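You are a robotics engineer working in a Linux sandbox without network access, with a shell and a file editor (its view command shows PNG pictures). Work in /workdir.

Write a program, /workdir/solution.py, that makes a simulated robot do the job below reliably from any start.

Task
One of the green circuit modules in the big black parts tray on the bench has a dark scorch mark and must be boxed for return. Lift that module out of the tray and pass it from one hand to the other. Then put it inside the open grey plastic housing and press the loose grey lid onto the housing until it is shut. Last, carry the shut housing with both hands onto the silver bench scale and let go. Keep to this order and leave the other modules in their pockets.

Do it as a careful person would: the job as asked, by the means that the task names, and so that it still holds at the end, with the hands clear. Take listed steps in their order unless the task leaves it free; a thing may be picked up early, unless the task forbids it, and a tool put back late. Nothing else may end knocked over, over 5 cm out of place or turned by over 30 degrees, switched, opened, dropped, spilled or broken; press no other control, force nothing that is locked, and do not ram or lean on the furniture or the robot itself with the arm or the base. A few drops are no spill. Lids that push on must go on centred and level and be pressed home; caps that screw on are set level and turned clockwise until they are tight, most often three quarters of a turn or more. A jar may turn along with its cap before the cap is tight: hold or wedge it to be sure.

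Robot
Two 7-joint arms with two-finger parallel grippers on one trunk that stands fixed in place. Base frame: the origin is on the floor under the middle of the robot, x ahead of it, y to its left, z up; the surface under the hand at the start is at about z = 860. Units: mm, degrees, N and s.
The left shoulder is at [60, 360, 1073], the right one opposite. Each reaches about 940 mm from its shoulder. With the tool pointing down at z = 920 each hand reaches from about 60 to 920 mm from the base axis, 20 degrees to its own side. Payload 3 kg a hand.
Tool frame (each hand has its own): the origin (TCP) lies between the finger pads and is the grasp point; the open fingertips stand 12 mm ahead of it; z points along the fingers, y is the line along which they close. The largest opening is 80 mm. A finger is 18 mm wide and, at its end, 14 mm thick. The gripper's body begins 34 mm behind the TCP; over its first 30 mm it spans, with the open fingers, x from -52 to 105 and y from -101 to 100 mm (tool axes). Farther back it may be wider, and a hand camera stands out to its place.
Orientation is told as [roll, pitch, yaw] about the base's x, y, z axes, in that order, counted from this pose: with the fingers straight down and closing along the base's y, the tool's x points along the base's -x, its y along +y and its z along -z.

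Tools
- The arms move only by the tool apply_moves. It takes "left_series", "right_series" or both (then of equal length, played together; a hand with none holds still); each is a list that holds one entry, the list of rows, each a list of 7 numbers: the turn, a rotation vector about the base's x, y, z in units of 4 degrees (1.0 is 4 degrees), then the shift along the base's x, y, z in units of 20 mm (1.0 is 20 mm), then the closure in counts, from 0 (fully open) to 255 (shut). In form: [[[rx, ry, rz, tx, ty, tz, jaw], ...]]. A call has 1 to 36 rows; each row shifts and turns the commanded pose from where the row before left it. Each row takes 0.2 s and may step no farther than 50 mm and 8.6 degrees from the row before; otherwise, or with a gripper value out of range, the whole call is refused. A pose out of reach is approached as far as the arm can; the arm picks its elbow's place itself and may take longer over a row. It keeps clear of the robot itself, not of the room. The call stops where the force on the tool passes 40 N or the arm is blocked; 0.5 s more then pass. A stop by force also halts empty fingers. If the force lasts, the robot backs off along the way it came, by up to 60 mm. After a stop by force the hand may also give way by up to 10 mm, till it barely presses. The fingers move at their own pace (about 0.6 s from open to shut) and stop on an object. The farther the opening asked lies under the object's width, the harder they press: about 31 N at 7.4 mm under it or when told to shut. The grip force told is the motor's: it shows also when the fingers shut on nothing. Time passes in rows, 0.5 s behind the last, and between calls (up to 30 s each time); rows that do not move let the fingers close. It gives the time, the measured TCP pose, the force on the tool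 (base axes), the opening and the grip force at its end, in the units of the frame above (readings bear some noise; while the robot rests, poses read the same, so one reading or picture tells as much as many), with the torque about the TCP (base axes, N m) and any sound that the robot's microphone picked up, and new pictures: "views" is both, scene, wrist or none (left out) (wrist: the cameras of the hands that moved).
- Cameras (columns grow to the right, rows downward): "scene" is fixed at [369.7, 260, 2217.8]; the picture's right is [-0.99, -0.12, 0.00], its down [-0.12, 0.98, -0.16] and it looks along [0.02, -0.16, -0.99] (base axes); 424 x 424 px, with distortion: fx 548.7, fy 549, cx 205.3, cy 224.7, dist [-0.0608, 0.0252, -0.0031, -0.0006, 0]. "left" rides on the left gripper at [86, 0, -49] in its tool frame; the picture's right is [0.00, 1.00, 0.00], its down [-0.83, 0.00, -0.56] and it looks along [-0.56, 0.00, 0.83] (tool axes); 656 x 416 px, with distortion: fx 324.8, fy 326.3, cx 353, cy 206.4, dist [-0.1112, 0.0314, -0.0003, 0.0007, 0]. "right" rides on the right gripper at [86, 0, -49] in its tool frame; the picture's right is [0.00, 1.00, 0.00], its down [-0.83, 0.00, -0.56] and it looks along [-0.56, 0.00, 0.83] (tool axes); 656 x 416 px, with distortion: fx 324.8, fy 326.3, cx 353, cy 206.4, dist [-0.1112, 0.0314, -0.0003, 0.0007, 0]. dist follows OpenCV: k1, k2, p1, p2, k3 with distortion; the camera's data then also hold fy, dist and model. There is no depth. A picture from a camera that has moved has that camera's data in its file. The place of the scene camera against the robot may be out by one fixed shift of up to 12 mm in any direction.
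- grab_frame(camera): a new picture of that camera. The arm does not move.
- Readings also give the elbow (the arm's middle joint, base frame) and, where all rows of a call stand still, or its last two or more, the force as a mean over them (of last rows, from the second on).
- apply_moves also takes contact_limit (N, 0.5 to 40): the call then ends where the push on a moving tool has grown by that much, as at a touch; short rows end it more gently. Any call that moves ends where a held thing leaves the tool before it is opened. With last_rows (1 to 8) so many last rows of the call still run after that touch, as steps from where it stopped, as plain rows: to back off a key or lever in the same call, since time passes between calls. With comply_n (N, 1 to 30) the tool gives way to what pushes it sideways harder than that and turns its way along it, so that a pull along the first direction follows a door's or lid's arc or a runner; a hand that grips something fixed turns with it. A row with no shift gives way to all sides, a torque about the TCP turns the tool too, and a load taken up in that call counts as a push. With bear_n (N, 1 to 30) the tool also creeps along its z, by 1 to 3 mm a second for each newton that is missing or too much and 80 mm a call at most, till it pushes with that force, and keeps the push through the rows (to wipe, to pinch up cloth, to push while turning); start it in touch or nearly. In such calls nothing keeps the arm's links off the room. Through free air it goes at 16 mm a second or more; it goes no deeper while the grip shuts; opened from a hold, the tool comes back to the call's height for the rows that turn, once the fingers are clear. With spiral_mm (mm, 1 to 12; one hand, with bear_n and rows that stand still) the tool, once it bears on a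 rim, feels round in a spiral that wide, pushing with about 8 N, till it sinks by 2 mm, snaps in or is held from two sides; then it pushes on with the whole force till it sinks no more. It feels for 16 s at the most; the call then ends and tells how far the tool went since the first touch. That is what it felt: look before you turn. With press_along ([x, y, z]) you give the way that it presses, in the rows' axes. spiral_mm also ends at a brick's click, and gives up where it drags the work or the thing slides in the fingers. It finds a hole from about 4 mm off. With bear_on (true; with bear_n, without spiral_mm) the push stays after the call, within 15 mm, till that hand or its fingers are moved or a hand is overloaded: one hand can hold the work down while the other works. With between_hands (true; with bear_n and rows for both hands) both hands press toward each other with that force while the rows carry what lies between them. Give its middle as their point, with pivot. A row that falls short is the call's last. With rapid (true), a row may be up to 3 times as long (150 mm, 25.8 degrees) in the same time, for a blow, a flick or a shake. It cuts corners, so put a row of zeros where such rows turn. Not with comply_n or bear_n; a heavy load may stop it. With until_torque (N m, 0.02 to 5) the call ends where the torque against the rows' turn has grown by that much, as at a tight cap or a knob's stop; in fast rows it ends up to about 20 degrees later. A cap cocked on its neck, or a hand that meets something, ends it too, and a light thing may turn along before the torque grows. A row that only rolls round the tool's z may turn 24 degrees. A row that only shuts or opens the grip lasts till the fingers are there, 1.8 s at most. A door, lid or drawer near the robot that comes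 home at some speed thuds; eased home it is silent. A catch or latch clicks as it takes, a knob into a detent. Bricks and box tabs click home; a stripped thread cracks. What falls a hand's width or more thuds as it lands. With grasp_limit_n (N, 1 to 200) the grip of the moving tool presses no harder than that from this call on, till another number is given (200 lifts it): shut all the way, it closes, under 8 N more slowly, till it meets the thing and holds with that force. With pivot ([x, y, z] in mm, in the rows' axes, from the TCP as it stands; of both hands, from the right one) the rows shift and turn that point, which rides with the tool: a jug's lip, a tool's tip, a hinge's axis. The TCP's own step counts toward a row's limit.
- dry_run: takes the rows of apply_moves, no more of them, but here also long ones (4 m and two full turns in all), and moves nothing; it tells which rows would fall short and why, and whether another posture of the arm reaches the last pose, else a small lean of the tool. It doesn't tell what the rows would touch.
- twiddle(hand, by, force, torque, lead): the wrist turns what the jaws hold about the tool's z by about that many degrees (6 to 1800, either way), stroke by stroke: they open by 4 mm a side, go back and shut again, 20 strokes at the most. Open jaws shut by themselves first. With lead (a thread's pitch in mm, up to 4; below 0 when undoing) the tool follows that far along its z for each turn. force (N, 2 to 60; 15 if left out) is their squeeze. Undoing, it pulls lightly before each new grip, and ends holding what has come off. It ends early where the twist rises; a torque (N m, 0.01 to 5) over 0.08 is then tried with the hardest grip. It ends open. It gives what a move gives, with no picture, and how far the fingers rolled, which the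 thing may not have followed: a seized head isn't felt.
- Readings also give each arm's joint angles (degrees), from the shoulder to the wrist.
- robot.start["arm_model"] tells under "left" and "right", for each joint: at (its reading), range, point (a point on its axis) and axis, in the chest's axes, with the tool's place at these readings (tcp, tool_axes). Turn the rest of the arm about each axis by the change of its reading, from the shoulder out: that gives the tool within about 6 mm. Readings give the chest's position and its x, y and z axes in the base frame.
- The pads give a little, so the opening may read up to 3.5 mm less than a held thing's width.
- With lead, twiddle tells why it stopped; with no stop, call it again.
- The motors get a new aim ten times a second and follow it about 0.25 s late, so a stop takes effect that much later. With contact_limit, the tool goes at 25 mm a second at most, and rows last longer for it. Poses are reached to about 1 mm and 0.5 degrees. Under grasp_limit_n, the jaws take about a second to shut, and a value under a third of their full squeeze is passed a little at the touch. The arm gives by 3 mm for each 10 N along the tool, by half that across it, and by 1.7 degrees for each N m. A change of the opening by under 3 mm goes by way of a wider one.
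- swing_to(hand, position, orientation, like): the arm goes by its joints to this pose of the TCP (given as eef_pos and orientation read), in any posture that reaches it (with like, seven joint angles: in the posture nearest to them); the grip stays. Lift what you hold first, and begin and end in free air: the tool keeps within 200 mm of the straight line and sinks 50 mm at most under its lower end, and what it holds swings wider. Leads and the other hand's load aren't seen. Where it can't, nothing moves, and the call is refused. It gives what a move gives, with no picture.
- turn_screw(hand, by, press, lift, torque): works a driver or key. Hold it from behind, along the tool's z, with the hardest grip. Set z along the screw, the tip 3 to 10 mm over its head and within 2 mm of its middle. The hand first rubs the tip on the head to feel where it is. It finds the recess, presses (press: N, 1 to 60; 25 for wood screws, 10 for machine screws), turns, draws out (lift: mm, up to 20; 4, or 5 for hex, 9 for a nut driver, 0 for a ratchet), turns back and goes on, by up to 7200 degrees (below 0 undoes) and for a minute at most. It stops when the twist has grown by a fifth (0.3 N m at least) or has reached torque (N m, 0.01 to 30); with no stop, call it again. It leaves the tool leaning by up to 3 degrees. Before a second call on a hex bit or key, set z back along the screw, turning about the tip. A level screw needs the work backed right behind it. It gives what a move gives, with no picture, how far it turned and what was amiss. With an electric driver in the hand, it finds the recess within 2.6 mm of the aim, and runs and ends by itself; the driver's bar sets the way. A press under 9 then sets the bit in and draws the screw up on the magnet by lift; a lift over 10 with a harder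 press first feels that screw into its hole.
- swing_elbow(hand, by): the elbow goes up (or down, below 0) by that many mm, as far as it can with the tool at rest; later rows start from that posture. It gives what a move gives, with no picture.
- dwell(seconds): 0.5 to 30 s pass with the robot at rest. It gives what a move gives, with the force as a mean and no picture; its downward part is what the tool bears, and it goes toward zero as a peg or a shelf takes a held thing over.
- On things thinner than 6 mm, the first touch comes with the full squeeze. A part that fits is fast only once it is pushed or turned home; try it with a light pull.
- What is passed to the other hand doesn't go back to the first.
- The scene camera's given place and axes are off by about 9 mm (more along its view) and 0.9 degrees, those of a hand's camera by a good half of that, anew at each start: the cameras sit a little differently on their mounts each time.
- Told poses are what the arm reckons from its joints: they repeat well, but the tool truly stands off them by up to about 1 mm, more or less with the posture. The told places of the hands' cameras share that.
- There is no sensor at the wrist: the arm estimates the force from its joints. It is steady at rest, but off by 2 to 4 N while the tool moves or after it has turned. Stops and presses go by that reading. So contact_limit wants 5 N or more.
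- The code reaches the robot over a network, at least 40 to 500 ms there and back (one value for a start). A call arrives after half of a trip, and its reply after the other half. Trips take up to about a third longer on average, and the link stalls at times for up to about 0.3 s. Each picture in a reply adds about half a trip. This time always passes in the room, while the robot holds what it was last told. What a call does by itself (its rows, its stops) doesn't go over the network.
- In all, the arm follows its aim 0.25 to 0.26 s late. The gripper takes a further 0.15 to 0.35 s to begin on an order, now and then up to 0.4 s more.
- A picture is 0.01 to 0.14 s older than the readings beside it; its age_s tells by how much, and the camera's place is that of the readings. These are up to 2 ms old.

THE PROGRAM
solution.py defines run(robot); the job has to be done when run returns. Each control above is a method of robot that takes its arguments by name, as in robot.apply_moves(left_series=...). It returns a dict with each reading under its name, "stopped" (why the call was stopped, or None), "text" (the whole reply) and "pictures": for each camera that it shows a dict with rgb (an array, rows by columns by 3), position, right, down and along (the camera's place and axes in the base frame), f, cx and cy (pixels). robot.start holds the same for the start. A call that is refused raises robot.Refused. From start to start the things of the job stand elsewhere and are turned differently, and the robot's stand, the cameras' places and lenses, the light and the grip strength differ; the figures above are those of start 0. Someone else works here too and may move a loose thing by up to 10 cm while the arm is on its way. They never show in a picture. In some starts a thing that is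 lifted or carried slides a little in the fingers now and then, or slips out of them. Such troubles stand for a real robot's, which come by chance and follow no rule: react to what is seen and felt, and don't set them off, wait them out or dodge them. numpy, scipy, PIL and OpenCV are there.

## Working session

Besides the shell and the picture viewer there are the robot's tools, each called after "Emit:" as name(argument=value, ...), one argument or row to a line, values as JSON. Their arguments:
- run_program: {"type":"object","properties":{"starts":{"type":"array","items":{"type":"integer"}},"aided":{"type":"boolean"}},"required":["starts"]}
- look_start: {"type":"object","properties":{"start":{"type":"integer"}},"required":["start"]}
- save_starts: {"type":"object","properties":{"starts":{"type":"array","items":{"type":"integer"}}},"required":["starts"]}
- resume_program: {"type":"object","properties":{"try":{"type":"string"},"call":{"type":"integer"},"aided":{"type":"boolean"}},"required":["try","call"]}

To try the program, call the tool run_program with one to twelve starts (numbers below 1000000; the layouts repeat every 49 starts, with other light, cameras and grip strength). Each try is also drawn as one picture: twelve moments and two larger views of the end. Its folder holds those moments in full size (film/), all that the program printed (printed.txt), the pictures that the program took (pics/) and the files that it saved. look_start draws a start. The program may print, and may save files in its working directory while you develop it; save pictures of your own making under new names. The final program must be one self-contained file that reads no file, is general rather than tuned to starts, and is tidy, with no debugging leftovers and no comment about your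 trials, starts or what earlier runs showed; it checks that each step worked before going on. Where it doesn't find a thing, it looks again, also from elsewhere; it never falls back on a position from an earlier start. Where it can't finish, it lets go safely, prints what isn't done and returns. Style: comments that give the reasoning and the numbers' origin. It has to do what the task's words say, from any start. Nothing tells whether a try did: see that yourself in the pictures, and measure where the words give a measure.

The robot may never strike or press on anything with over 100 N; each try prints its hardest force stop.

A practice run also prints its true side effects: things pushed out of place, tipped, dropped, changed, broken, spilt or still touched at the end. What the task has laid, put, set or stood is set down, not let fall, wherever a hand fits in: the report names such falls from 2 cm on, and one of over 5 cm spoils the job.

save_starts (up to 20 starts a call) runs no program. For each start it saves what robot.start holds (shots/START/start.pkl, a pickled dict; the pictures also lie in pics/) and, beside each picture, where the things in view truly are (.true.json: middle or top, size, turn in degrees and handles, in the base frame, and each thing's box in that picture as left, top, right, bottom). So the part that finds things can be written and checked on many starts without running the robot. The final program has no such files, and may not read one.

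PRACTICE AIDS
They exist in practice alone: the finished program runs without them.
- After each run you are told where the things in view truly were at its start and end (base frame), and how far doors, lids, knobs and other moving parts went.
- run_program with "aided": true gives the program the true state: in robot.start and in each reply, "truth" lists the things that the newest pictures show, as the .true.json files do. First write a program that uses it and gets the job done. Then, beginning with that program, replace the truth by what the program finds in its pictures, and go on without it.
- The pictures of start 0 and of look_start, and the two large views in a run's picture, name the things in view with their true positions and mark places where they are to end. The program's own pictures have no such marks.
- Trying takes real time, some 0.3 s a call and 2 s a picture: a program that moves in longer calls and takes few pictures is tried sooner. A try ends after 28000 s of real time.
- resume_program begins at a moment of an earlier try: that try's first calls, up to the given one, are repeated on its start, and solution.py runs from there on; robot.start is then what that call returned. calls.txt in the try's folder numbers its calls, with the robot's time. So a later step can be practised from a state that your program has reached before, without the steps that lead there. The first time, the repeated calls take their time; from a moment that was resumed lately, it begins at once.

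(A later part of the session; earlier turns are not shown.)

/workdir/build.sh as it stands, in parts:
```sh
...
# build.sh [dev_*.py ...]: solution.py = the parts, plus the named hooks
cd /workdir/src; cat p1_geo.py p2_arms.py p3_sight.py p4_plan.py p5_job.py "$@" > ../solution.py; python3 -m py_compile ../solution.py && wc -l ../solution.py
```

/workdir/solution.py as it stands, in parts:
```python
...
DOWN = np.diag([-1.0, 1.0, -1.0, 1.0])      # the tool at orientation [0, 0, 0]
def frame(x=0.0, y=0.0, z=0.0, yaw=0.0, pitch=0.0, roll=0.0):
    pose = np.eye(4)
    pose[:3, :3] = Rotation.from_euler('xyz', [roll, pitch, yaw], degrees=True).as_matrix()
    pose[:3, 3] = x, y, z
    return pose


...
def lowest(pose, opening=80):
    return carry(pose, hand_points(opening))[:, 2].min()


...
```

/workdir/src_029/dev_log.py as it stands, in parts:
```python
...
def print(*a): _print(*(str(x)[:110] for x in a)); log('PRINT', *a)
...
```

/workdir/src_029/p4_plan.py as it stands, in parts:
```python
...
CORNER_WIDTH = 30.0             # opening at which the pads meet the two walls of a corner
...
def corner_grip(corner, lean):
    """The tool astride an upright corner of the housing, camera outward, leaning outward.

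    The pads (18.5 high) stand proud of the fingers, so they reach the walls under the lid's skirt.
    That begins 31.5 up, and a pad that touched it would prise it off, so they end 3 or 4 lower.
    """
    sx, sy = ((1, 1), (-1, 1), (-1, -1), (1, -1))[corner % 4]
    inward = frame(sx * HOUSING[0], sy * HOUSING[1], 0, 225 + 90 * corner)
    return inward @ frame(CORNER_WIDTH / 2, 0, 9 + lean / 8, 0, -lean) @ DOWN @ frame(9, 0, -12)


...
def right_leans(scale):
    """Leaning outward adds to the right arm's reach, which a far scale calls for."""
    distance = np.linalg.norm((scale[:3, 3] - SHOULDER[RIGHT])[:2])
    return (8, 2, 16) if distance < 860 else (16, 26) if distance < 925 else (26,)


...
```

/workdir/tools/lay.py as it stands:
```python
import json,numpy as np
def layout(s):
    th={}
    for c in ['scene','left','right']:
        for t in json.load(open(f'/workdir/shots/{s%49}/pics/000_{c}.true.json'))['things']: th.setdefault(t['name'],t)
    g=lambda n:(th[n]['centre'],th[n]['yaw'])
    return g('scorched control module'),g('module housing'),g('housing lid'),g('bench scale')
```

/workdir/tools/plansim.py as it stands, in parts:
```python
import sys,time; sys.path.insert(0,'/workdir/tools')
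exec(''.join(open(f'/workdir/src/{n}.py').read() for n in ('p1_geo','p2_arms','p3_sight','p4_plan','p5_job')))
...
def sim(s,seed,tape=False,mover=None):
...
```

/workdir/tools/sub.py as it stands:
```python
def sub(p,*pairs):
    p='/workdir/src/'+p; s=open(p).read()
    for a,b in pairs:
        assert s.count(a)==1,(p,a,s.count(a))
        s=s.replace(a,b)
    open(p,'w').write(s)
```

View /workdir/view/end034.png

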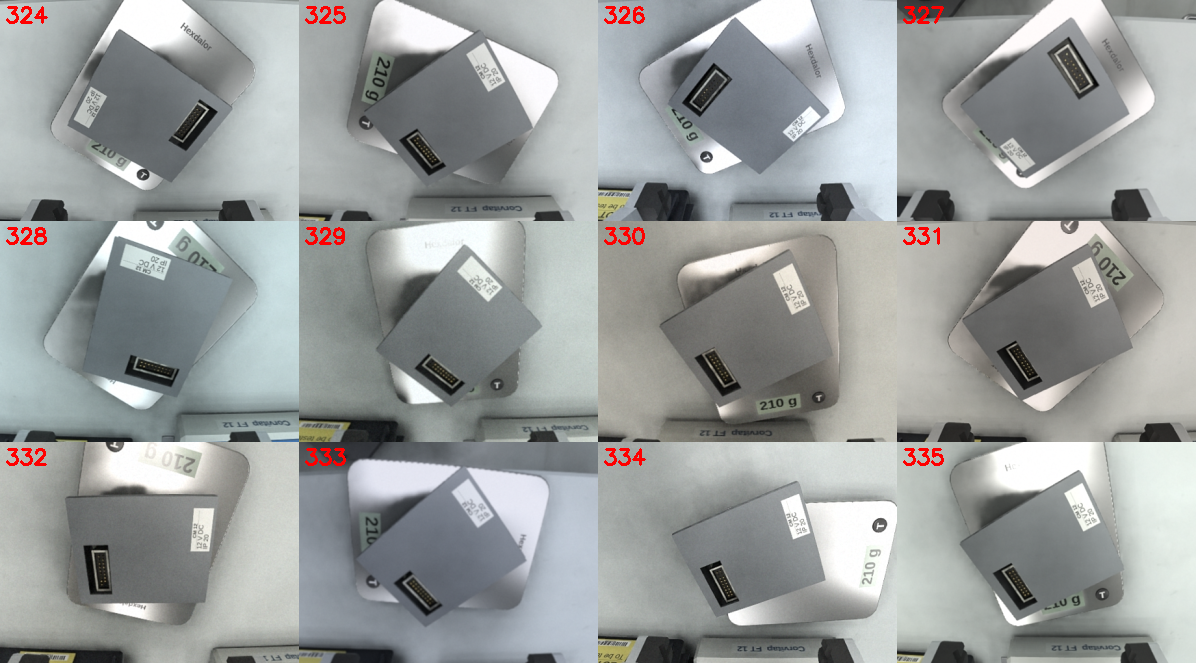

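View /workdir/runs/034_start334/film.png

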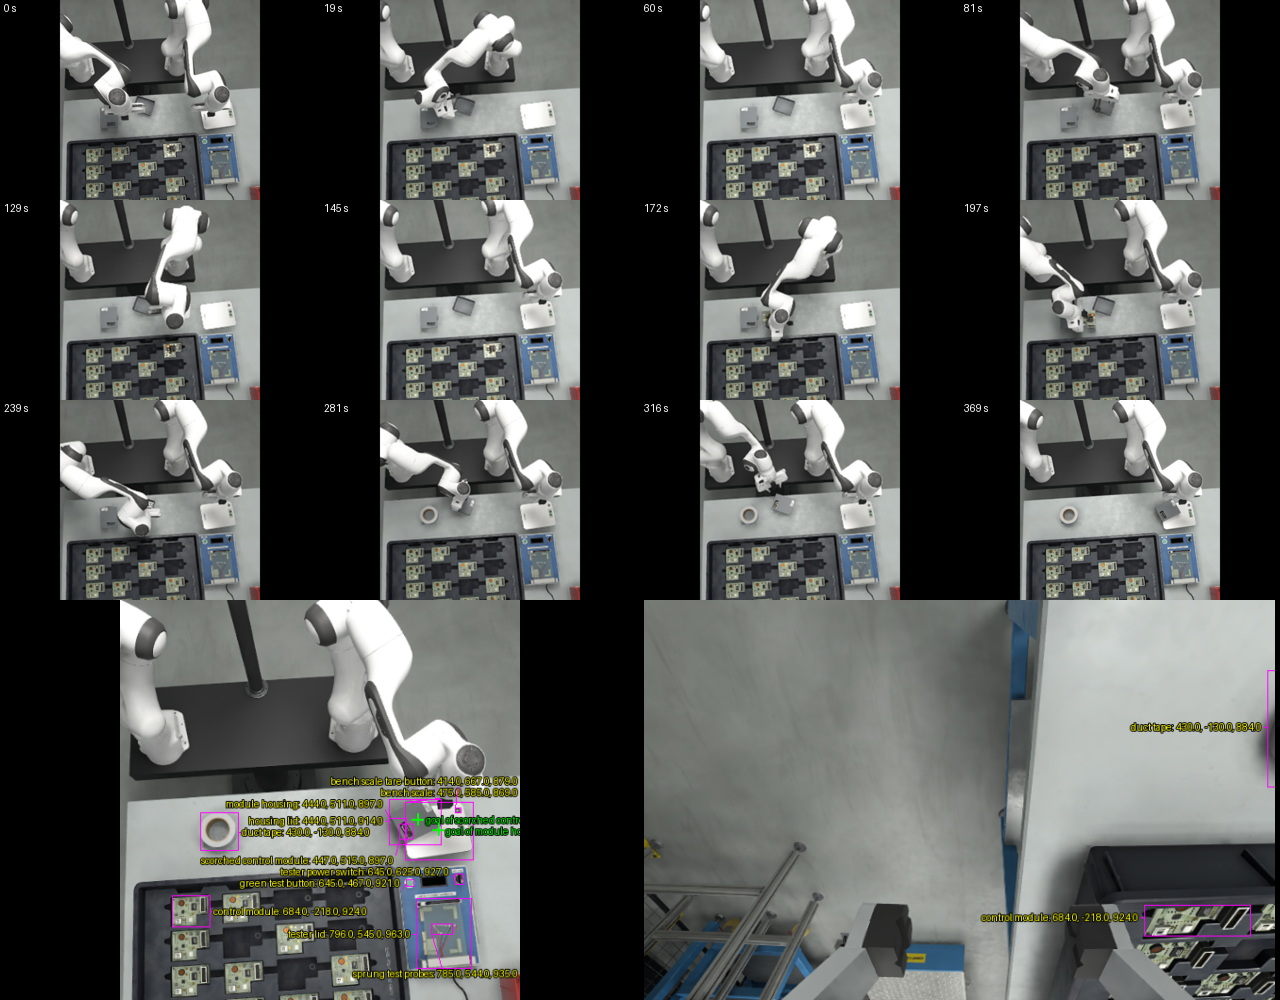

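```bash
cd /workdir; rm -rf src_v1; cp -r src src_v1
cat > /tmp/e3.py <<'EOF'
import sys; sys.path.insert(0,'/workdir/tools')
from sub import sub
sub('p4_plan.py',
("""    return inward @ frame(CORNER_WIDTH / 2, 0, 9 + lean / 8, 0, -lean) @ DOWN @ frame(9, 0, -12)
""","""    if lean > 30:       # the camera would meet the bench, so it goes on top; the fingertips end 5 up
        return inward @ frame(CORNER_WIDTH / 2, 0, 18, 180, lean) @ DOWN @ frame(-9, 0, -12)
    return inward @ frame(CORNER_WIDTH / 2, 0, 9 + lean / 8, 0, -lean) @ DOWN @ frame(9, 0, -12)
"""),
("""    return (8, 2, 16) if distance < 860 else (16, 26) if distance < 925 else (26,)
""","""    return next(leans for reach, leans in ((860, (8, 2, 16)), (925, (16, 26)), (970, (26,)), (np.inf, (26, 45)))
                if distance < reach)
"""))
EOF
python3 /tmp/e3.py; ./build.sh; cat tools/plansim.py | head -50; OMP_NUM_THREADS=1 python3 - <<'EOF'
import sys; sys.path.insert(0,'/workdir'); sys.path.insert(0,'/workdir/tools')
from solution import *
from lay import layout
np.set_printoptions(precision=1,suppress=True)
g=corner_grip(0,45); print(g, lowest(g,54), lowest(corner_grip(0,26),54))
d=sorted((round(float(np.hypot(layout(i)[3][0][0]-60,layout(i)[3][0][1]+360))),i) for i in range(49)); print(d[-12:])
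EOF
```

```text
1730 ../solution.py
import sys,time; sys.path.insert(0,'/workdir/tools')
exec(''.join(open(f'/workdir/src/{n}.py').read() for n in ('p1_geo','p2_arms','p3_sight','p4_plan','p5_job')))
from lay import layout
class R: start={}
def sim(s,seed,tape=False,mover=None):
    rng=np.random.default_rng(seed*100+s)
    (m,_),(h,hy),(l,ly),(sc,sy)=layout(s)
    j=Job(R); j.edge=l[0]-150+rng.uniform(-2,2); j.steps=['module','lid','carry']
    j.at={'housing':frame(h[0],h[1],860,hy),'scale':frame(sc[0],sc[1],860,sy),'lid':frame(l[0],l[1],918,ly)}
    j.fixed={'tray':Box(frame(m[0]-97+300,m[1]+160+rng.uniform(0,19)-400,860),285,385,15,965),'tester':Box(frame(l[0]+157-18+150,l[1]+560-7+130,860),150,130,0,933),
      'stand':Box(frame(l[0],l[1],860,ly),0,20,58,908)}
    out=f'{s}:'; t=time.time()
    def room_():
        nonlocal out
        for _ in range(3):
            p=j.slide_needed()
            if not p: return
            d=untwist(inv(p[1][0])@p[1][-1]); out+=f' [{j.steps[0]} slide {np.linalg.norm(d[:3]):.0f}/{d[5]:.0f}]'
            j.at[j.case]=p[1][-1]@frame(*rng.normal(0,1,2),0,rng.normal(0,.7))
        raise Setback('3 slides')
    def shove(name):
        nonlocal out
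        for _ in range(200):
            a,r=rng.uniform(0,2*np.pi),rng.uniform(50,100); P=frame(r*np.cos(a),r*np.sin(a))@j.at[name]@frame(yaw=rng.uniform(-15,15))
            pts=outline(*(SCALE[:2] if name=='scale' else HOUSING[:2]),5.)
            if clearance(P,pts,j.boxes(name).values())>5 and carry(P,pts)[:,0].min()>j.edge+5: j.at[name]=P; out+=f' ({name} moved {r:.0f})'; return
    try:
        room_()
        if mover=='housing': shove('housing'); room_()
        j.steps.pop(0); room_()
        j.at['shut housing']=j.at['housing']@frame(*5+rng.normal(0,1.5,2),0,rng.normal(0,1)); j.steps.pop(0)
        if tape: j.fixed['stand']=Box(frame(l[0]-20,l[1],860),0,0,58,908)
        if mover=='scale': shove('scale')
        if mover=='shut': shove('shut housing')
        room_()
        H,S,b=j.at['shut housing'],j.at['scale'],j.boxes('shut housing')
        c=plan_carry(H,S,b,ENOUGH) or plan_carry(H,S,b,SCANT)
        if not c: raise Setback('NO CARRY')
        out+=f" leans {[round(180-tilt_of(c.grips[k])) for k in HANDS]} off {np.round((inv(S)@c.end)[:2,3])} room {carry_room(c.grips,H,b.values()):.0f}"
        ok=True
    except Setback as e: out+=' FAIL '+j.steps[0]+' '+str(e); ok=False
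    return ok,out+f' t{time.time()-t:.0f}',j
if __name__=='__main__':
    seed=int(sys.argv[1]); tape='tape' in sys.argv; mover=([a for a in sys.argv[2:] if a in('housing','scale','shut')] or [None])[0]
    for s in range(49):
        ok,out,_=sim(s,seed,tape,mover)
        if not ok or 'v' in sys.argv or 'carry slide' in out: print(out,flush=True)
[[-0.5 -0.7 -0.5 50.9]
 [-0.5  0.7 -0.5 63.9]
 [ 0.7  0.  -0.7 20.1]
 [ 0.   0.   0.   1. ]] 5.272077938642145 4.359319357796608
[(904, 47), (906, 29), (908, 25), (913, 31), (913, 43), (920, 27), (948, 18), (949, 41), (954, 33), (954, 42), (987, 36), (1032, 40)]
```

```bash
cd /workdir && md5sum solution.py view/solution_v1.txt && diff -r src src_v1; cat build.sh; ls
```

```text
1cfbb416530d14a8a09dbff7f404421c  solution.py
8cca1fb885852c634af95681a7a5c31a  view/solution_v1.txt
diff -r src/p4_plan.py src_v1/p4_plan.py
23,24d22
<     if lean > 30:       # the camera would meet the bench, so it goes on top; the fingertips end 5 up
<         return inward @ frame(CORNER_WIDTH / 2, 0, 18, 180, lean) @ DOWN @ frame(-9, 0, -12)
50,51c48
<     return next(leans for reach, leans in ((860, (8, 2, 16)), (925, (16, 26)), (970, (26,)), (np.inf, (26, 45)))
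<                 if distance < reach)
---
>     return (8, 2, 16) if distance < 860 else (16, 26) if distance < 925 else (26,)
#!/bin/bash
# build.sh [dev_*.py ...]: solution.py = the parts, plus the named hooks
cd /workdir/src; cat p1_geo.py p2_arms.py p3_sight.py p4_plan.py p5_job.py "$@" > ../solution.py; python3 -m py_compile ../solution.py && wc -l ../solution.py
__pycache__
build.sh
pics
runs
shots
solution.py
src
src_014
src_019
src_028
src_029
src_v1
start0
tools
view
```

```bash
cd /workdir && cat tools/plansim.py | head -120
```

```text
import sys,time; sys.path.insert(0,'/workdir/tools')
exec(''.join(open(f'/workdir/src/{n}.py').read() for n in ('p1_geo','p2_arms','p3_sight','p4_plan','p5_job')))
from lay import layout
class R: start={}
def sim(s,seed,tape=False,mover=None):
    rng=np.random.default_rng(seed*100+s)
    (m,_),(h,hy),(l,ly),(sc,sy)=layout(s)
    j=Job(R); j.edge=l[0]-150+rng.uniform(-2,2); j.steps=['module','lid','carry']
    j.at={'housing':frame(h[0],h[1],860,hy),'scale':frame(sc[0],sc[1],860,sy),'lid':frame(l[0],l[1],918,ly)}
    j.fixed={'tray':Box(frame(m[0]-97+300,m[1]+160+rng.uniform(0,19)-400,860),285,385,15,965),'tester':Box(frame(l[0]+157-18+150,l[1]+560-7+130,860),150,130,0,933),
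      'stand':Box(frame(l[0],l[1],860,ly),0,20,58,908)}
    out=f'{s}:'; t=time.time()
    def room_():
        nonlocal out
        for _ in range(3):
            p=j.slide_needed()
            if not p: return
            d=untwist(inv(p[1][0])@p[1][-1]); out+=f' [{j.steps[0]} slide {np.linalg.norm(d[:3]):.0f}/{d[5]:.0f}]'
            j.at[j.case]=p[1][-1]@frame(*rng.normal(0,1,2),0,rng.normal(0,.7))
        raise Setback('3 slides')
    def shove(name):
        nonlocal out
        for _ in range(200):
            a,r=rng.uniform(0,2*np.pi),rng.uniform(50,100); P=frame(r*np.cos(a),r*np.sin(a))@j.at[name]@frame(yaw=rng.uniform(-15,15))
            pts=outline(*(SCALE[:2] if name=='scale' else HOUSING[:2]),5.)
            if clearance(P,pts,j.boxes(name).values())>5 and carry(P,pts)[:,0].min()>j.edge+5: j.at[name]=P; out+=f' ({name} moved {r:.0f})'; return
    try:
        room_()
        if mover=='housing': shove('housing'); room_()
        j.steps.pop(0); room_()
        j.at['shut housing']=j.at['housing']@frame(*5+rng.normal(0,1.5,2),0,rng.normal(0,1)); j.steps.pop(0)
        if tape: j.fixed['stand']=Box(frame(l[0]-20,l[1],860),0,0,58,908)
        if mover=='scale': shove('scale')
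        if mover=='shut': shove('shut housing')
        room_()
        H,S,b=j.at['shut housing'],j.at['scale'],j.boxes('shut housing')
        c=plan_carry(H,S,b,ENOUGH) or plan_carry(H,S,b,SCANT)
        if not c: raise Setback('NO CARRY')
        out+=f" leans {[round(180-tilt_of(c.grips[k])) for k in HANDS]} off {np.round((inv(S)@c.end)[:2,3])} room {carry_room(c.grips,H,b.values()):.0f}"
        ok=True
    except Setback as e: out+=' FAIL '+j.steps[0]+' '+str(e); ok=False
    return ok,out+f' t{time.time()-t:.0f}',j
if __name__=='__main__':
    seed=int(sys.argv[1]); tape='tape' in sys.argv; mover=([a for a in sys.argv[2:] if a in('housing','scale','shut')] or [None])[0]
    for s in range(49):
        ok,out,_=sim(s,seed,tape,mover)
        if not ok or 'v' in sys.argv or 'carry slide' in out: print(out,flush=True)
```

```bash
cd /workdir && sed -n 1,175p src/p4_plan.py
```

```text
# ---------------------------------------------------------------- plans for a given layout

# Clearances: the least that will do, what to go ahead with, and what to aim for if there is a choice.
SCANT, ENOUGH, AMPLE = 3.0, 7.0, 13.0
CORNER_WIDTH = 30.0             # opening at which the pads meet the two walls of a corner
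LIFT = 45.0                     # two-handed carry: well over the scale and its button, yet low
DRAWN = frame(5, 5)             # how far the housing is drawn along while the lid goes on
BOWS = (0, -35, -70)            # a way may bow toward the robot, to pass the tray's corner

Carry = namedtuple('Carry', 'grips way end')


def corner_grip(corner, lean):
    """The tool astride an upright corner of the housing, camera outward, leaning outward.

    The pads (18.5 high) stand proud of the fingers, so they reach the walls under the lid's skirt.
    That begins 31.5 up, and a pad that touched it would prise it off, so they end 3 or 4 lower.
    """
    sx, sy = ((1, 1), (-1, 1), (-1, -1), (1, -1))[corner % 4]
    inward = frame(sx * HOUSING[0], sy * HOUSING[1], 0, 225 + 90 * corner)
    if lean > 30:       # the camera would meet the bench, so it goes on top; the fingertips end 5 up
        return inward @ frame(CORNER_WIDTH / 2, 0, 18, 180, lean) @ DOWN @ frame(-9, 0, -12)
    return inward @ frame(CORNER_WIDTH / 2, 0, 9 + lean / 8, 0, -lean) @ DOWN @ frame(9, 0, -12)


def carry_room(grips, poses, boxes):
    """Clearance of both hands that hold the housing at these poses, and of wrist from wrist."""
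    tools = {hand: poses @ grips[hand] for hand in HANDS}
    least = np.minimum(*(room(hand, tools[hand], CORNER_WIDTH + 24, boxes) for hand in HANDS))
    for a, b in itertools.product(*(wrist_of(hand, tools[hand]) for hand in HANDS)):
        least = np.minimum(least, np.linalg.norm(a - b, axis=-1) - 140)     # two wrists' radii
    # The left hand stays on the left, or the arms would cross. The work lies on that side, so the
    # right arm can reach round in front of the left hand less well than the other way about.
    across = tools[LEFT][..., :2, 3] - tools[RIGHT][..., :2, 3]
    bearing = np.degrees(np.arctan2(across[..., 1], across[..., 0]))
    return np.where((bearing > 27) & (bearing < 135), least, -200.0)


def corner_grips(right_leans):
    """Pairs of opposite corners. Upright hands clear most; a little lean parts the wrists."""
    return [{LEFT: corner_grip(corner + 2, left), RIGHT: corner_grip(corner, right)}
            for right in right_leans for left in (8, 0) for corner in range(4)]


def right_leans(scale):
    """Leaning outward adds to the right arm's reach, which a far scale calls for."""
    distance = np.linalg.norm((scale[:3, 3] - SHOULDER[RIGHT])[:2])
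    return next(leans for reach, leans in ((860, (8, 2, 16)), (925, (16, 26)), (970, (26,)), (np.inf, (26, 45)))
                if distance < reach)


def plan_carry(housing, scale, boxes, wanted):
    """Grips and an end pose as near the scale's middle as the arms allow, or None."""
    shifts = [(0, 0)] + [(r * np.cos(a), r * np.sin(a))
                         for r in range(12, 110, 12) for a in np.arange(16) * np.pi / 8]
    options = [(np.hypot(*shift) + 0.15 * abs(turn), shift, turn)
               for shift in shifts for turn in range(-60, 61, 15)]
    options.sort(key=lambda option: option[0])
    costs = np.array([option[0] for option in options])
    ends = np.array([frame(*scale[:2, 3] + shift, scale[2, 3] + SCALE[2], yaw_of(housing) + turn)
                     for _, shift, turn in options])
    # The housing's weight must come well inside the plate, and none of it near the tare button.
    good = (np.abs((inv(scale) @ ends)[:, :2, 3]) < SCALE[:2] - 22).all(1)
    button = carry(inv(ends) @ scale, TARE_BUTTON[None])[:, 0, :2]
    good &= (np.abs(button) - HOUSING[:2]).max(1) > 22
    ends, costs = ends[good], costs[good]
    others = [box for name, box in boxes.items() if name != 'scale']
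    best, least_cost = None, np.inf
    for grips in corner_grips(right_leans(scale)):
        start = carry_room(grips, housing, boxes.values())
        if start < wanted:
            continue
        finish = carry_room(grips, ends, others)
        cost = costs + 2 * np.maximum(20 - np.minimum(start, finish), 0)
        for i in np.argsort(np.where(finish >= wanted, cost, np.inf))[:12]:
            if finish[i] < wanted or cost[i] >= least_cost:
                break
            for bow in BOWS:
                way = way_between(up(housing, LIFT), up(ends[i], LIFT - SCALE[2]), bow)
                if min(carry_room(grips, way, boxes.values()).min(),
                       clearance(way, outline(*LID[:2]), others).min()) >= wanted:
                    best, least_cost = Carry(grips, way, ends[i]), cost[i]
                    break
    return best


def work_room(poses, steps, scale, boxes):
    """The least clearance that these steps would have, for each of several poses of the housing."""
    lid_gone = [box for name, box in boxes.items() if name != 'lid']
    drawn = DRAWN if 'lid' in steps else np.eye(4)
    rooms = {
        'module': lambda at: room(RIGHT, at @ SEAT @ NOTCH.pose, NOTCH.opening, boxes.values()),
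        'lid': lambda at: np.minimum(room(RIGHT, up(at, SHUT) @ WINDOW.pose, WINDOW.opening, lid_gone),
                                     clearance(at, outline(*LID[:2] + 2), lid_gone)),
        'carry': lambda at: np.max([carry_room(grips, at @ drawn, lid_gone)
                                    for grips in corner_grips(right_leans(scale))], 0)}
    least = np.full(len(poses), 200.0)
    for step in steps:
        alive = least > 0
        least[alive] = np.minimum(least[alive], rooms[step](poses[alive]))
    return least


def handles(lid_on):
    """Grips by which one hand can slide the housing along the bench."""
    if not lid_on:      # a wall, over the module's parts and beside its connector
        places = ((28, 62.3, 0), (0, -62.3, 0), (49.3, 0, 90), (-49.3, 0, 90))
        return [Grip(tip(x, y, 24, yaw + flip), 24, 3.5) for x, y, yaw in places for flip in (0, 180)]
    return [grip._replace(pose=up(grip.pose, SHUT)) for grip in variants([0], *LID_GRIPS)]


def plan_slide(housing, steps, scale, boxes, edge, wanted):
    """The shortest slide along the bench that makes room for the steps: (grip, way) or None."""
    x, y = housing[:2, 3]
    options = sorted((np.hypot(dx, dy) + 0.7 * abs(turn), dx, dy, turn)
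                     for dx in range(-192, 61, 12) for dy in range(-156, 157, 12)
                     for turn in range(-90, 91, 10) if x + dx > edge + 55)
    footprint = outline(*HOUSING[:2], 5.0)
    halves = [np.eye(4), frame(yaw=180)] if 'module' in steps else [np.eye(4)]
    for first in range(0, len(options), 300):
        ends = np.array([frame(x + dx, y + dy, min(housing[2, 3], BENCH + 1), yaw_of(housing) + turn)
                         for _, dx, dy, turn in options[first:first + 300]])
        ends = ends[clearance(ends, footprint, boxes.values()) > wanted]
        work = np.max([work_room(ends @ half, steps, scale, boxes) for half in halves], 0)
        for end in ends[work >= wanted]:
            way = way_between(housing, end)
            free = clearance(way, footprint, boxes.values())
            if free.min() < min(ENOUGH, free[0] - 1):
                continue
            grips = handles(lid_on='lid' not in steps and 'module' not in steps)
            rooms = [room(LEFT, way @ grip.pose, grip.opening, boxes.values()).min() for grip in grips]
            if max(rooms) > ENOUGH:
                return grips[np.argmax(rooms)], way
    return None
```

```bash
cd /workdir && cat > /tmp/ps.py <<'E'
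import sys; sys.path.insert(0,'/workdir/tools'); sys.argv=['x']
from plansim import *
for s in (40,36):
    for seed in range(3):
        print(sim(s,seed)[1],flush=True)
E
OMP_NUM_THREADS=1 timeout 500 python3 /tmp/ps.py
```

```text
40: leans [8, 45] off [36. 31.] room 27 t0
40: leans [0, 45] off [36. 31.] room 36 t0
40: leans [8, 45] off [36. 31.] room 29 t1
36: [module slide 36/20] leans [0, 26] off [-30.  20.] room 14 t1
36: [module slide 36/20] leans [8, 26] off [-30.  20.] room 14 t1
36: [module slide 36/20] leans [8, 26] off [-20.  30.] room 19 t1
```

```bash
cd /workdir && ./build.sh dev_log.py && cat src/dev_log.py | head -60; ls runs | tail -15
```

```text
1838 ../solution.py


# ======================= development hooks =======================
import pickle, sys, time, traceback
np.set_printoptions(precision=1, suppress=True, linewidth=200)
_f = open('log.txt', 'w')
_print = print
def log(*a): _print(*a, file=_f, flush=True)
def print(*a): _print(*(str(x)[:110] for x in a)); log('PRINT', *a)
TRUE = {'module back': 'scorched control module', 'module': 'scorched control module', 'module side': 'scorched control module', 'housing': 'module housing', 'shut housing': 'module housing', 'lid': 'housing lid', 'scale': 'bench scale'}
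_H = {'module back': -5, 'module': 15, 'module side': 15, 'housing': 19, 'shut housing': 19, 'lid': -5, 'scale': 9}
_P = None
def _where():
    out = []; f = sys._getframe(2)
    while f:
        n = f.f_code.co_name
        if f.f_code.co_filename == _where.__code__.co_filename and n not in ('run', 'play', 'shot', 'fly', 'wrapped') and n[0] not in '<_': out.append(n)
        f = f.f_back
    return '.'.join(out[::-1])
class _Proxy:
    def __init__(s, robot): s.r = robot; s.start = robot.start; s.Refused = robot.Refused; s.n = 0; s.truth = None; s.last = robot.start; s.seen = {}; s.all = {}
    def __getattr__(s, name):
        fn = getattr(s.r, name)
        def call(**k):
            s.n += 1; r = fn(**k); w = _where()
            if name == 'grab_frame':
                s.truth = r.get('truth'); p = r['pictures'][k['camera']]
                cv2.imwrite(f'c{s.n:03d}.png', p['rgb'][:, :, ::-1])
                cam = _J.cameras[k['camera']]
                pickle.dump({'hand': k['camera'], 'where': w, 'truth': s.truth, 'cam': {a: b for a, b in p.items() if a != 'rgb'}, 'mount': cam.mount, 'cast': cam.cast, 'at': dict(_J.at),
                             'held': {h: (x.name, x.grip.pose) if x else None for h, x in _J.held.items()},
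                             'now': {a: b for a, b in s.last.items() if a not in ('pictures', 'truth')}}, open(f'c{s.n:03d}.pkl', 'wb'))
                t = ''
                for x in s.truth or []:
                    if x['name'] in list(TRUE.values()) + ['duct tape']:
                        v = (x['centre'], x['yaw'], x['tilt']); s.all[x['name']] = x
                        if s.seen.get(x['name']) != v: t += f" | {x['name'].split()[-1]} {v}"
                        s.seen[x['name']] = v
                log(s.n, 'PIC', k['camera'], w, t, 'HEARD ' + r['text'][-80:] if 'heard' in r['text'] else '')
            elif name == 'apply_moves':
                s.last = r; hs = [h for h in HANDS if h + '_series' in k]
                heard = r['text'].partition('heard:')[2].partition('\n')[0]
                log(s.n, f"t{r['time']:.0f}", w, len(k[hs[0] + '_series'][0]), *[f"{h[0]} {np.round(r[h + '_eef_pos']).astype(int).tolist()} F{np.round(r[h + '_contact_force']).astype(int).tolist()} w{r[h + '_gripper_width']} J{np.round(r[h + '_joint angles']).astype(int).tolist()}" for h in hs], ('STOP ' + str(r['stopped'])[:110]) if r['stopped'] else '', 'HEARD' + heard if heard else '')
            else: log(s.n, name, w, r['text'][:200])
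            return r
        return call
def _err(name, P):
    x = _P.all.get(TRUE[name])
    if x is None: return f'at {P[:3, 3]} yaw {yaw_of(P):.1f} tilt {tilt_of(P):.1f}'
    d = level(P)[:3, :3].T @ ((P @ frame(z=_H[name]))[:3, 3] - x['centre']); a = wrap(yaw_of(P) - x['yaw'])
    if 'housing' in name: a = wrap(2 * a) / 2
    return f"err {d} yaw {a:.1f} tilt {tilt_of(P):.1f}/{x['tilt']}"
_Q = {}
_fit = fit
def fit(model, guess, shots, slack):
    r = _fit(model, guess, shots, slack); _Q[r[0][:3, 3].tobytes()] = r[1]
    f = sys._getframe(1).f_code.co_name
    if f in ('track', 'pass_over', 'scale_is_under', 'check_housing'):
        name = [k for k, v in MODELS.items() if v is model][0]; log('   ', f, name, 'q%.2f' % r[1], _err(name, r[0]), 'moved', untwist(inv(guess) @ r[0]))
    return r
033_start321
033_start322
033_start323
034_start324
034_start325
034_start326
034_start327
034_start328
034_start329
034_start330
034_start331
034_start332
034_start333
034_start334
034_start335
```

Emit:
run_program(
  starts=[383,432],
  aided=true,
)

```text
start 383: the program ran to its end; ended at 384 s after 141 calls; force stops 0; side effects: none; picture: runs/035_start383/film.png
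truly, at the start (base frame, mm): scorched control module middle [684.0, 262.0, 924.0], turned 0.0 degrees; module housing middle [378.0, 99.0, 879.0], turned 157.0 degrees; bench scale middle [475.0, 585.0, 869.0], turned -176.0 degrees; housing lid middle [450.0, -130.0, 913.0], turned -90.0 degrees; control module middle [684.0, -59.0, 924.0], turned 0.0 degrees; duct tape middle [430.0, -130.0, 884.0], turned -90.0 degrees; control module middle [684.0, -218.0, 924.0], turned 0.0 degrees; green test button middle [645.0, 467.0, 921.0], slid to -0.0 (shut 0.0, open 4.0); tester power switch middle [645.0, 625.0, 927.0], turned to 0.0 degrees (shut 0.0, open 90.0); yellow lot label middle [602.0, 287.0, 906.0], turned -90.0 degrees; control module middle [786.0, -218.0, 924.0], turned 0.0 degrees; control module middle [787.0, 102.0, 924.0], turned 0.0 degrees; tester lid middle [796.0, 545.0, 963.0], turned to 0.0 degrees (shut 0.0, open 100.0); bench scale tare button middle [414.0, 667.0, 879.0], slid to -0.0 (shut 0.0, open 2.0); sprung test probes middle [784.0, 545.0, 935.0], slid to -0.0 (shut 0.0, open 5.0); control module middle [891.0, -59.0, 924.0], turned 0.0 degrees
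truly, at the end (base frame, mm): scorched control module middle [445.0, 559.0, 897.0], turned -154.0 degrees; module housing middle [443.0, 557.0, 897.0], turned -154.0 degrees; bench scale middle [475.0, 585.0, 869.0], turned -176.0 degrees; housing lid middle [443.0, 557.0, 914.0], turned -154.0 degrees; bench scale tare button middle [414.0, 667.0, 879.0], slid to -0.0 (shut 0.0, open 2.0); green test button middle [645.0, 467.0, 921.0], slid to -0.0 (shut 0.0, open 4.0); tester power switch middle [645.0, 625.0, 927.0], turned to 0.0 degrees (shut 0.0, open 90.0); yellow lot label middle [602.0, 287.0, 906.0], turned -90.0 degrees; tester lid middle [796.0, 545.0, 963.0], turned to 0.0 degrees (shut 0.0, open 100.0); sprung test probes middle [784.0, 545.0, 935.0], slid to -0.0 (shut 0.0, open 5.0); control module middle [684.0, -218.0, 924.0], turned 0.0 degrees; duct tape middle [430.0, -130.0, 884.0], turned -90.0 degrees
truly, parts that move: green test button slides from 0 (shut) to 4 (open) mm: -0 at the start, -0 to -0 on the way, -0 at the end; tester power switch turns from 0 (shut) to 90 (open) degrees: 0 at the start, 0 to 0 on the way, 0 at the end; tester lid turns from 0 (shut) to 100 (open) degrees: 0 at the start, 0 to 0 on the way, 0 at the end; bench scale tare button slides from 0 (shut) to 2 (open) mm: -0 at the start, -0 to -0 on the way, -0 at the end; sprung test probes slides from 0 (shut) to 5 (open) mm: -0 at the start, -0 to -0 on the way, -0 at the end; right bench drawer slides from 0 (shut) to 220 (open) mm: 0 at the start, 0 to 0 on the way, 0 at the end

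start 432: the program ran to its end; ended at 442 s after 168 calls; force stops 0; side effects: none; picture: runs/035_start432/film.png
truly, at the start (base frame, mm): scorched control module middle [684.0, 262.0, 924.0], turned 0.0 degrees; module housing middle [378.0, 99.0, 879.0], turned 157.0 degrees; bench scale middle [475.0, 585.0, 869.0], turned -176.0 degrees; control module middle [684.0, -59.0, 924.0], turned 0.0 degrees; control module middle [684.0, -218.0, 924.0], turned 0.0 degrees; green test button middle [645.0, 467.0, 921.0], slid to -0.0 (shut 0.0, open 4.0); housing lid middle [450.0, -130.0, 913.0], turned -90.0 degrees; control module middle [787.0, 102.0, 924.0], turned 0.0 degrees; control module middle [786.0, -218.0, 924.0], turned 0.0 degrees; yellow lot label middle [602.0, 287.0, 906.0], turned -90.0 degrees; tester power switch middle [645.0, 625.0, 927.0], turned to 0.0 degrees (shut 0.0, open 90.0); duct tape middle [430.0, -130.0, 884.0], turned -90.0 degrees; control module middle [891.0, -59.0, 924.0], turned 0.0 degrees; tester lid middle [796.0, 545.0, 963.0], turned to 0.0 degrees (shut 0.0, open 100.0); bench parts tray middle [890.0, 22.0, 912.0], turned 0.0 degrees; bench scale tare button middle [414.0, 667.0, 879.0], slid to -0.0 (shut 0.0, open 2.0)
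truly, at the end (base frame, mm): scorched control module middle [442.0, 556.0, 897.0], turned -155.0 degrees; module housing middle [442.0, 553.0, 897.0], turned -156.0 degrees; bench scale middle [475.0, 585.0, 869.0], turned -176.0 degrees; housing lid middle [442.0, 553.0, 914.0], turned -156.0 degrees; bench scale tare button middle [414.0, 667.0, 879.0], slid to -0.0 (shut 0.0, open 2.0); green test button middle [645.0, 467.0, 921.0], slid to -0.0 (shut 0.0, open 4.0); tester power switch middle [645.0, 625.0, 927.0], turned to 0.0 degrees (shut 0.0, open 90.0); yellow lot label middle [602.0, 287.0, 906.0], turned -90.0 degrees; tester lid middle [796.0, 545.0, 963.0], turned to 0.0 degrees (shut 0.0, open 100.0); sprung test probes middle [784.0, 545.0, 935.0], slid to -0.0 (shut 0.0, open 5.0); control module middle [684.0, -218.0, 924.0], turned 0.0 degrees; duct tape middle [430.0, -130.0, 884.0], turned -90.0 degrees
truly, parts that move: green test button slides from 0 (shut) to 4 (open) mm: -0 at the start, -0 to -0 on the way, -0 at the end; tester power switch turns from 0 (shut) to 90 (open) degrees: 0 at the start, 0 to 0 on the way, 0 at the end; tester lid turns from 0 (shut) to 100 (open) degrees: 0 at the start, 0 to 0 on the way, 0 at the end; bench scale tare button slides from 0 (shut) to 2 (open) mm: -0 at the start, -0 to -0 on the way, -0 at the end; sprung test probes slides from 0 (shut) to 5 (open) mm: -0 at the start, -0 to -0 on the way, -0 at the end; right bench drawer slides from 0 (shut) to 220 (open) mm: 0 at the start, 0 to 0 on the way, 0 at the end
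Setback: a move was stopped (stopped in row 7 (left hand): the held thing left the tool; the commanded pose is now the
```

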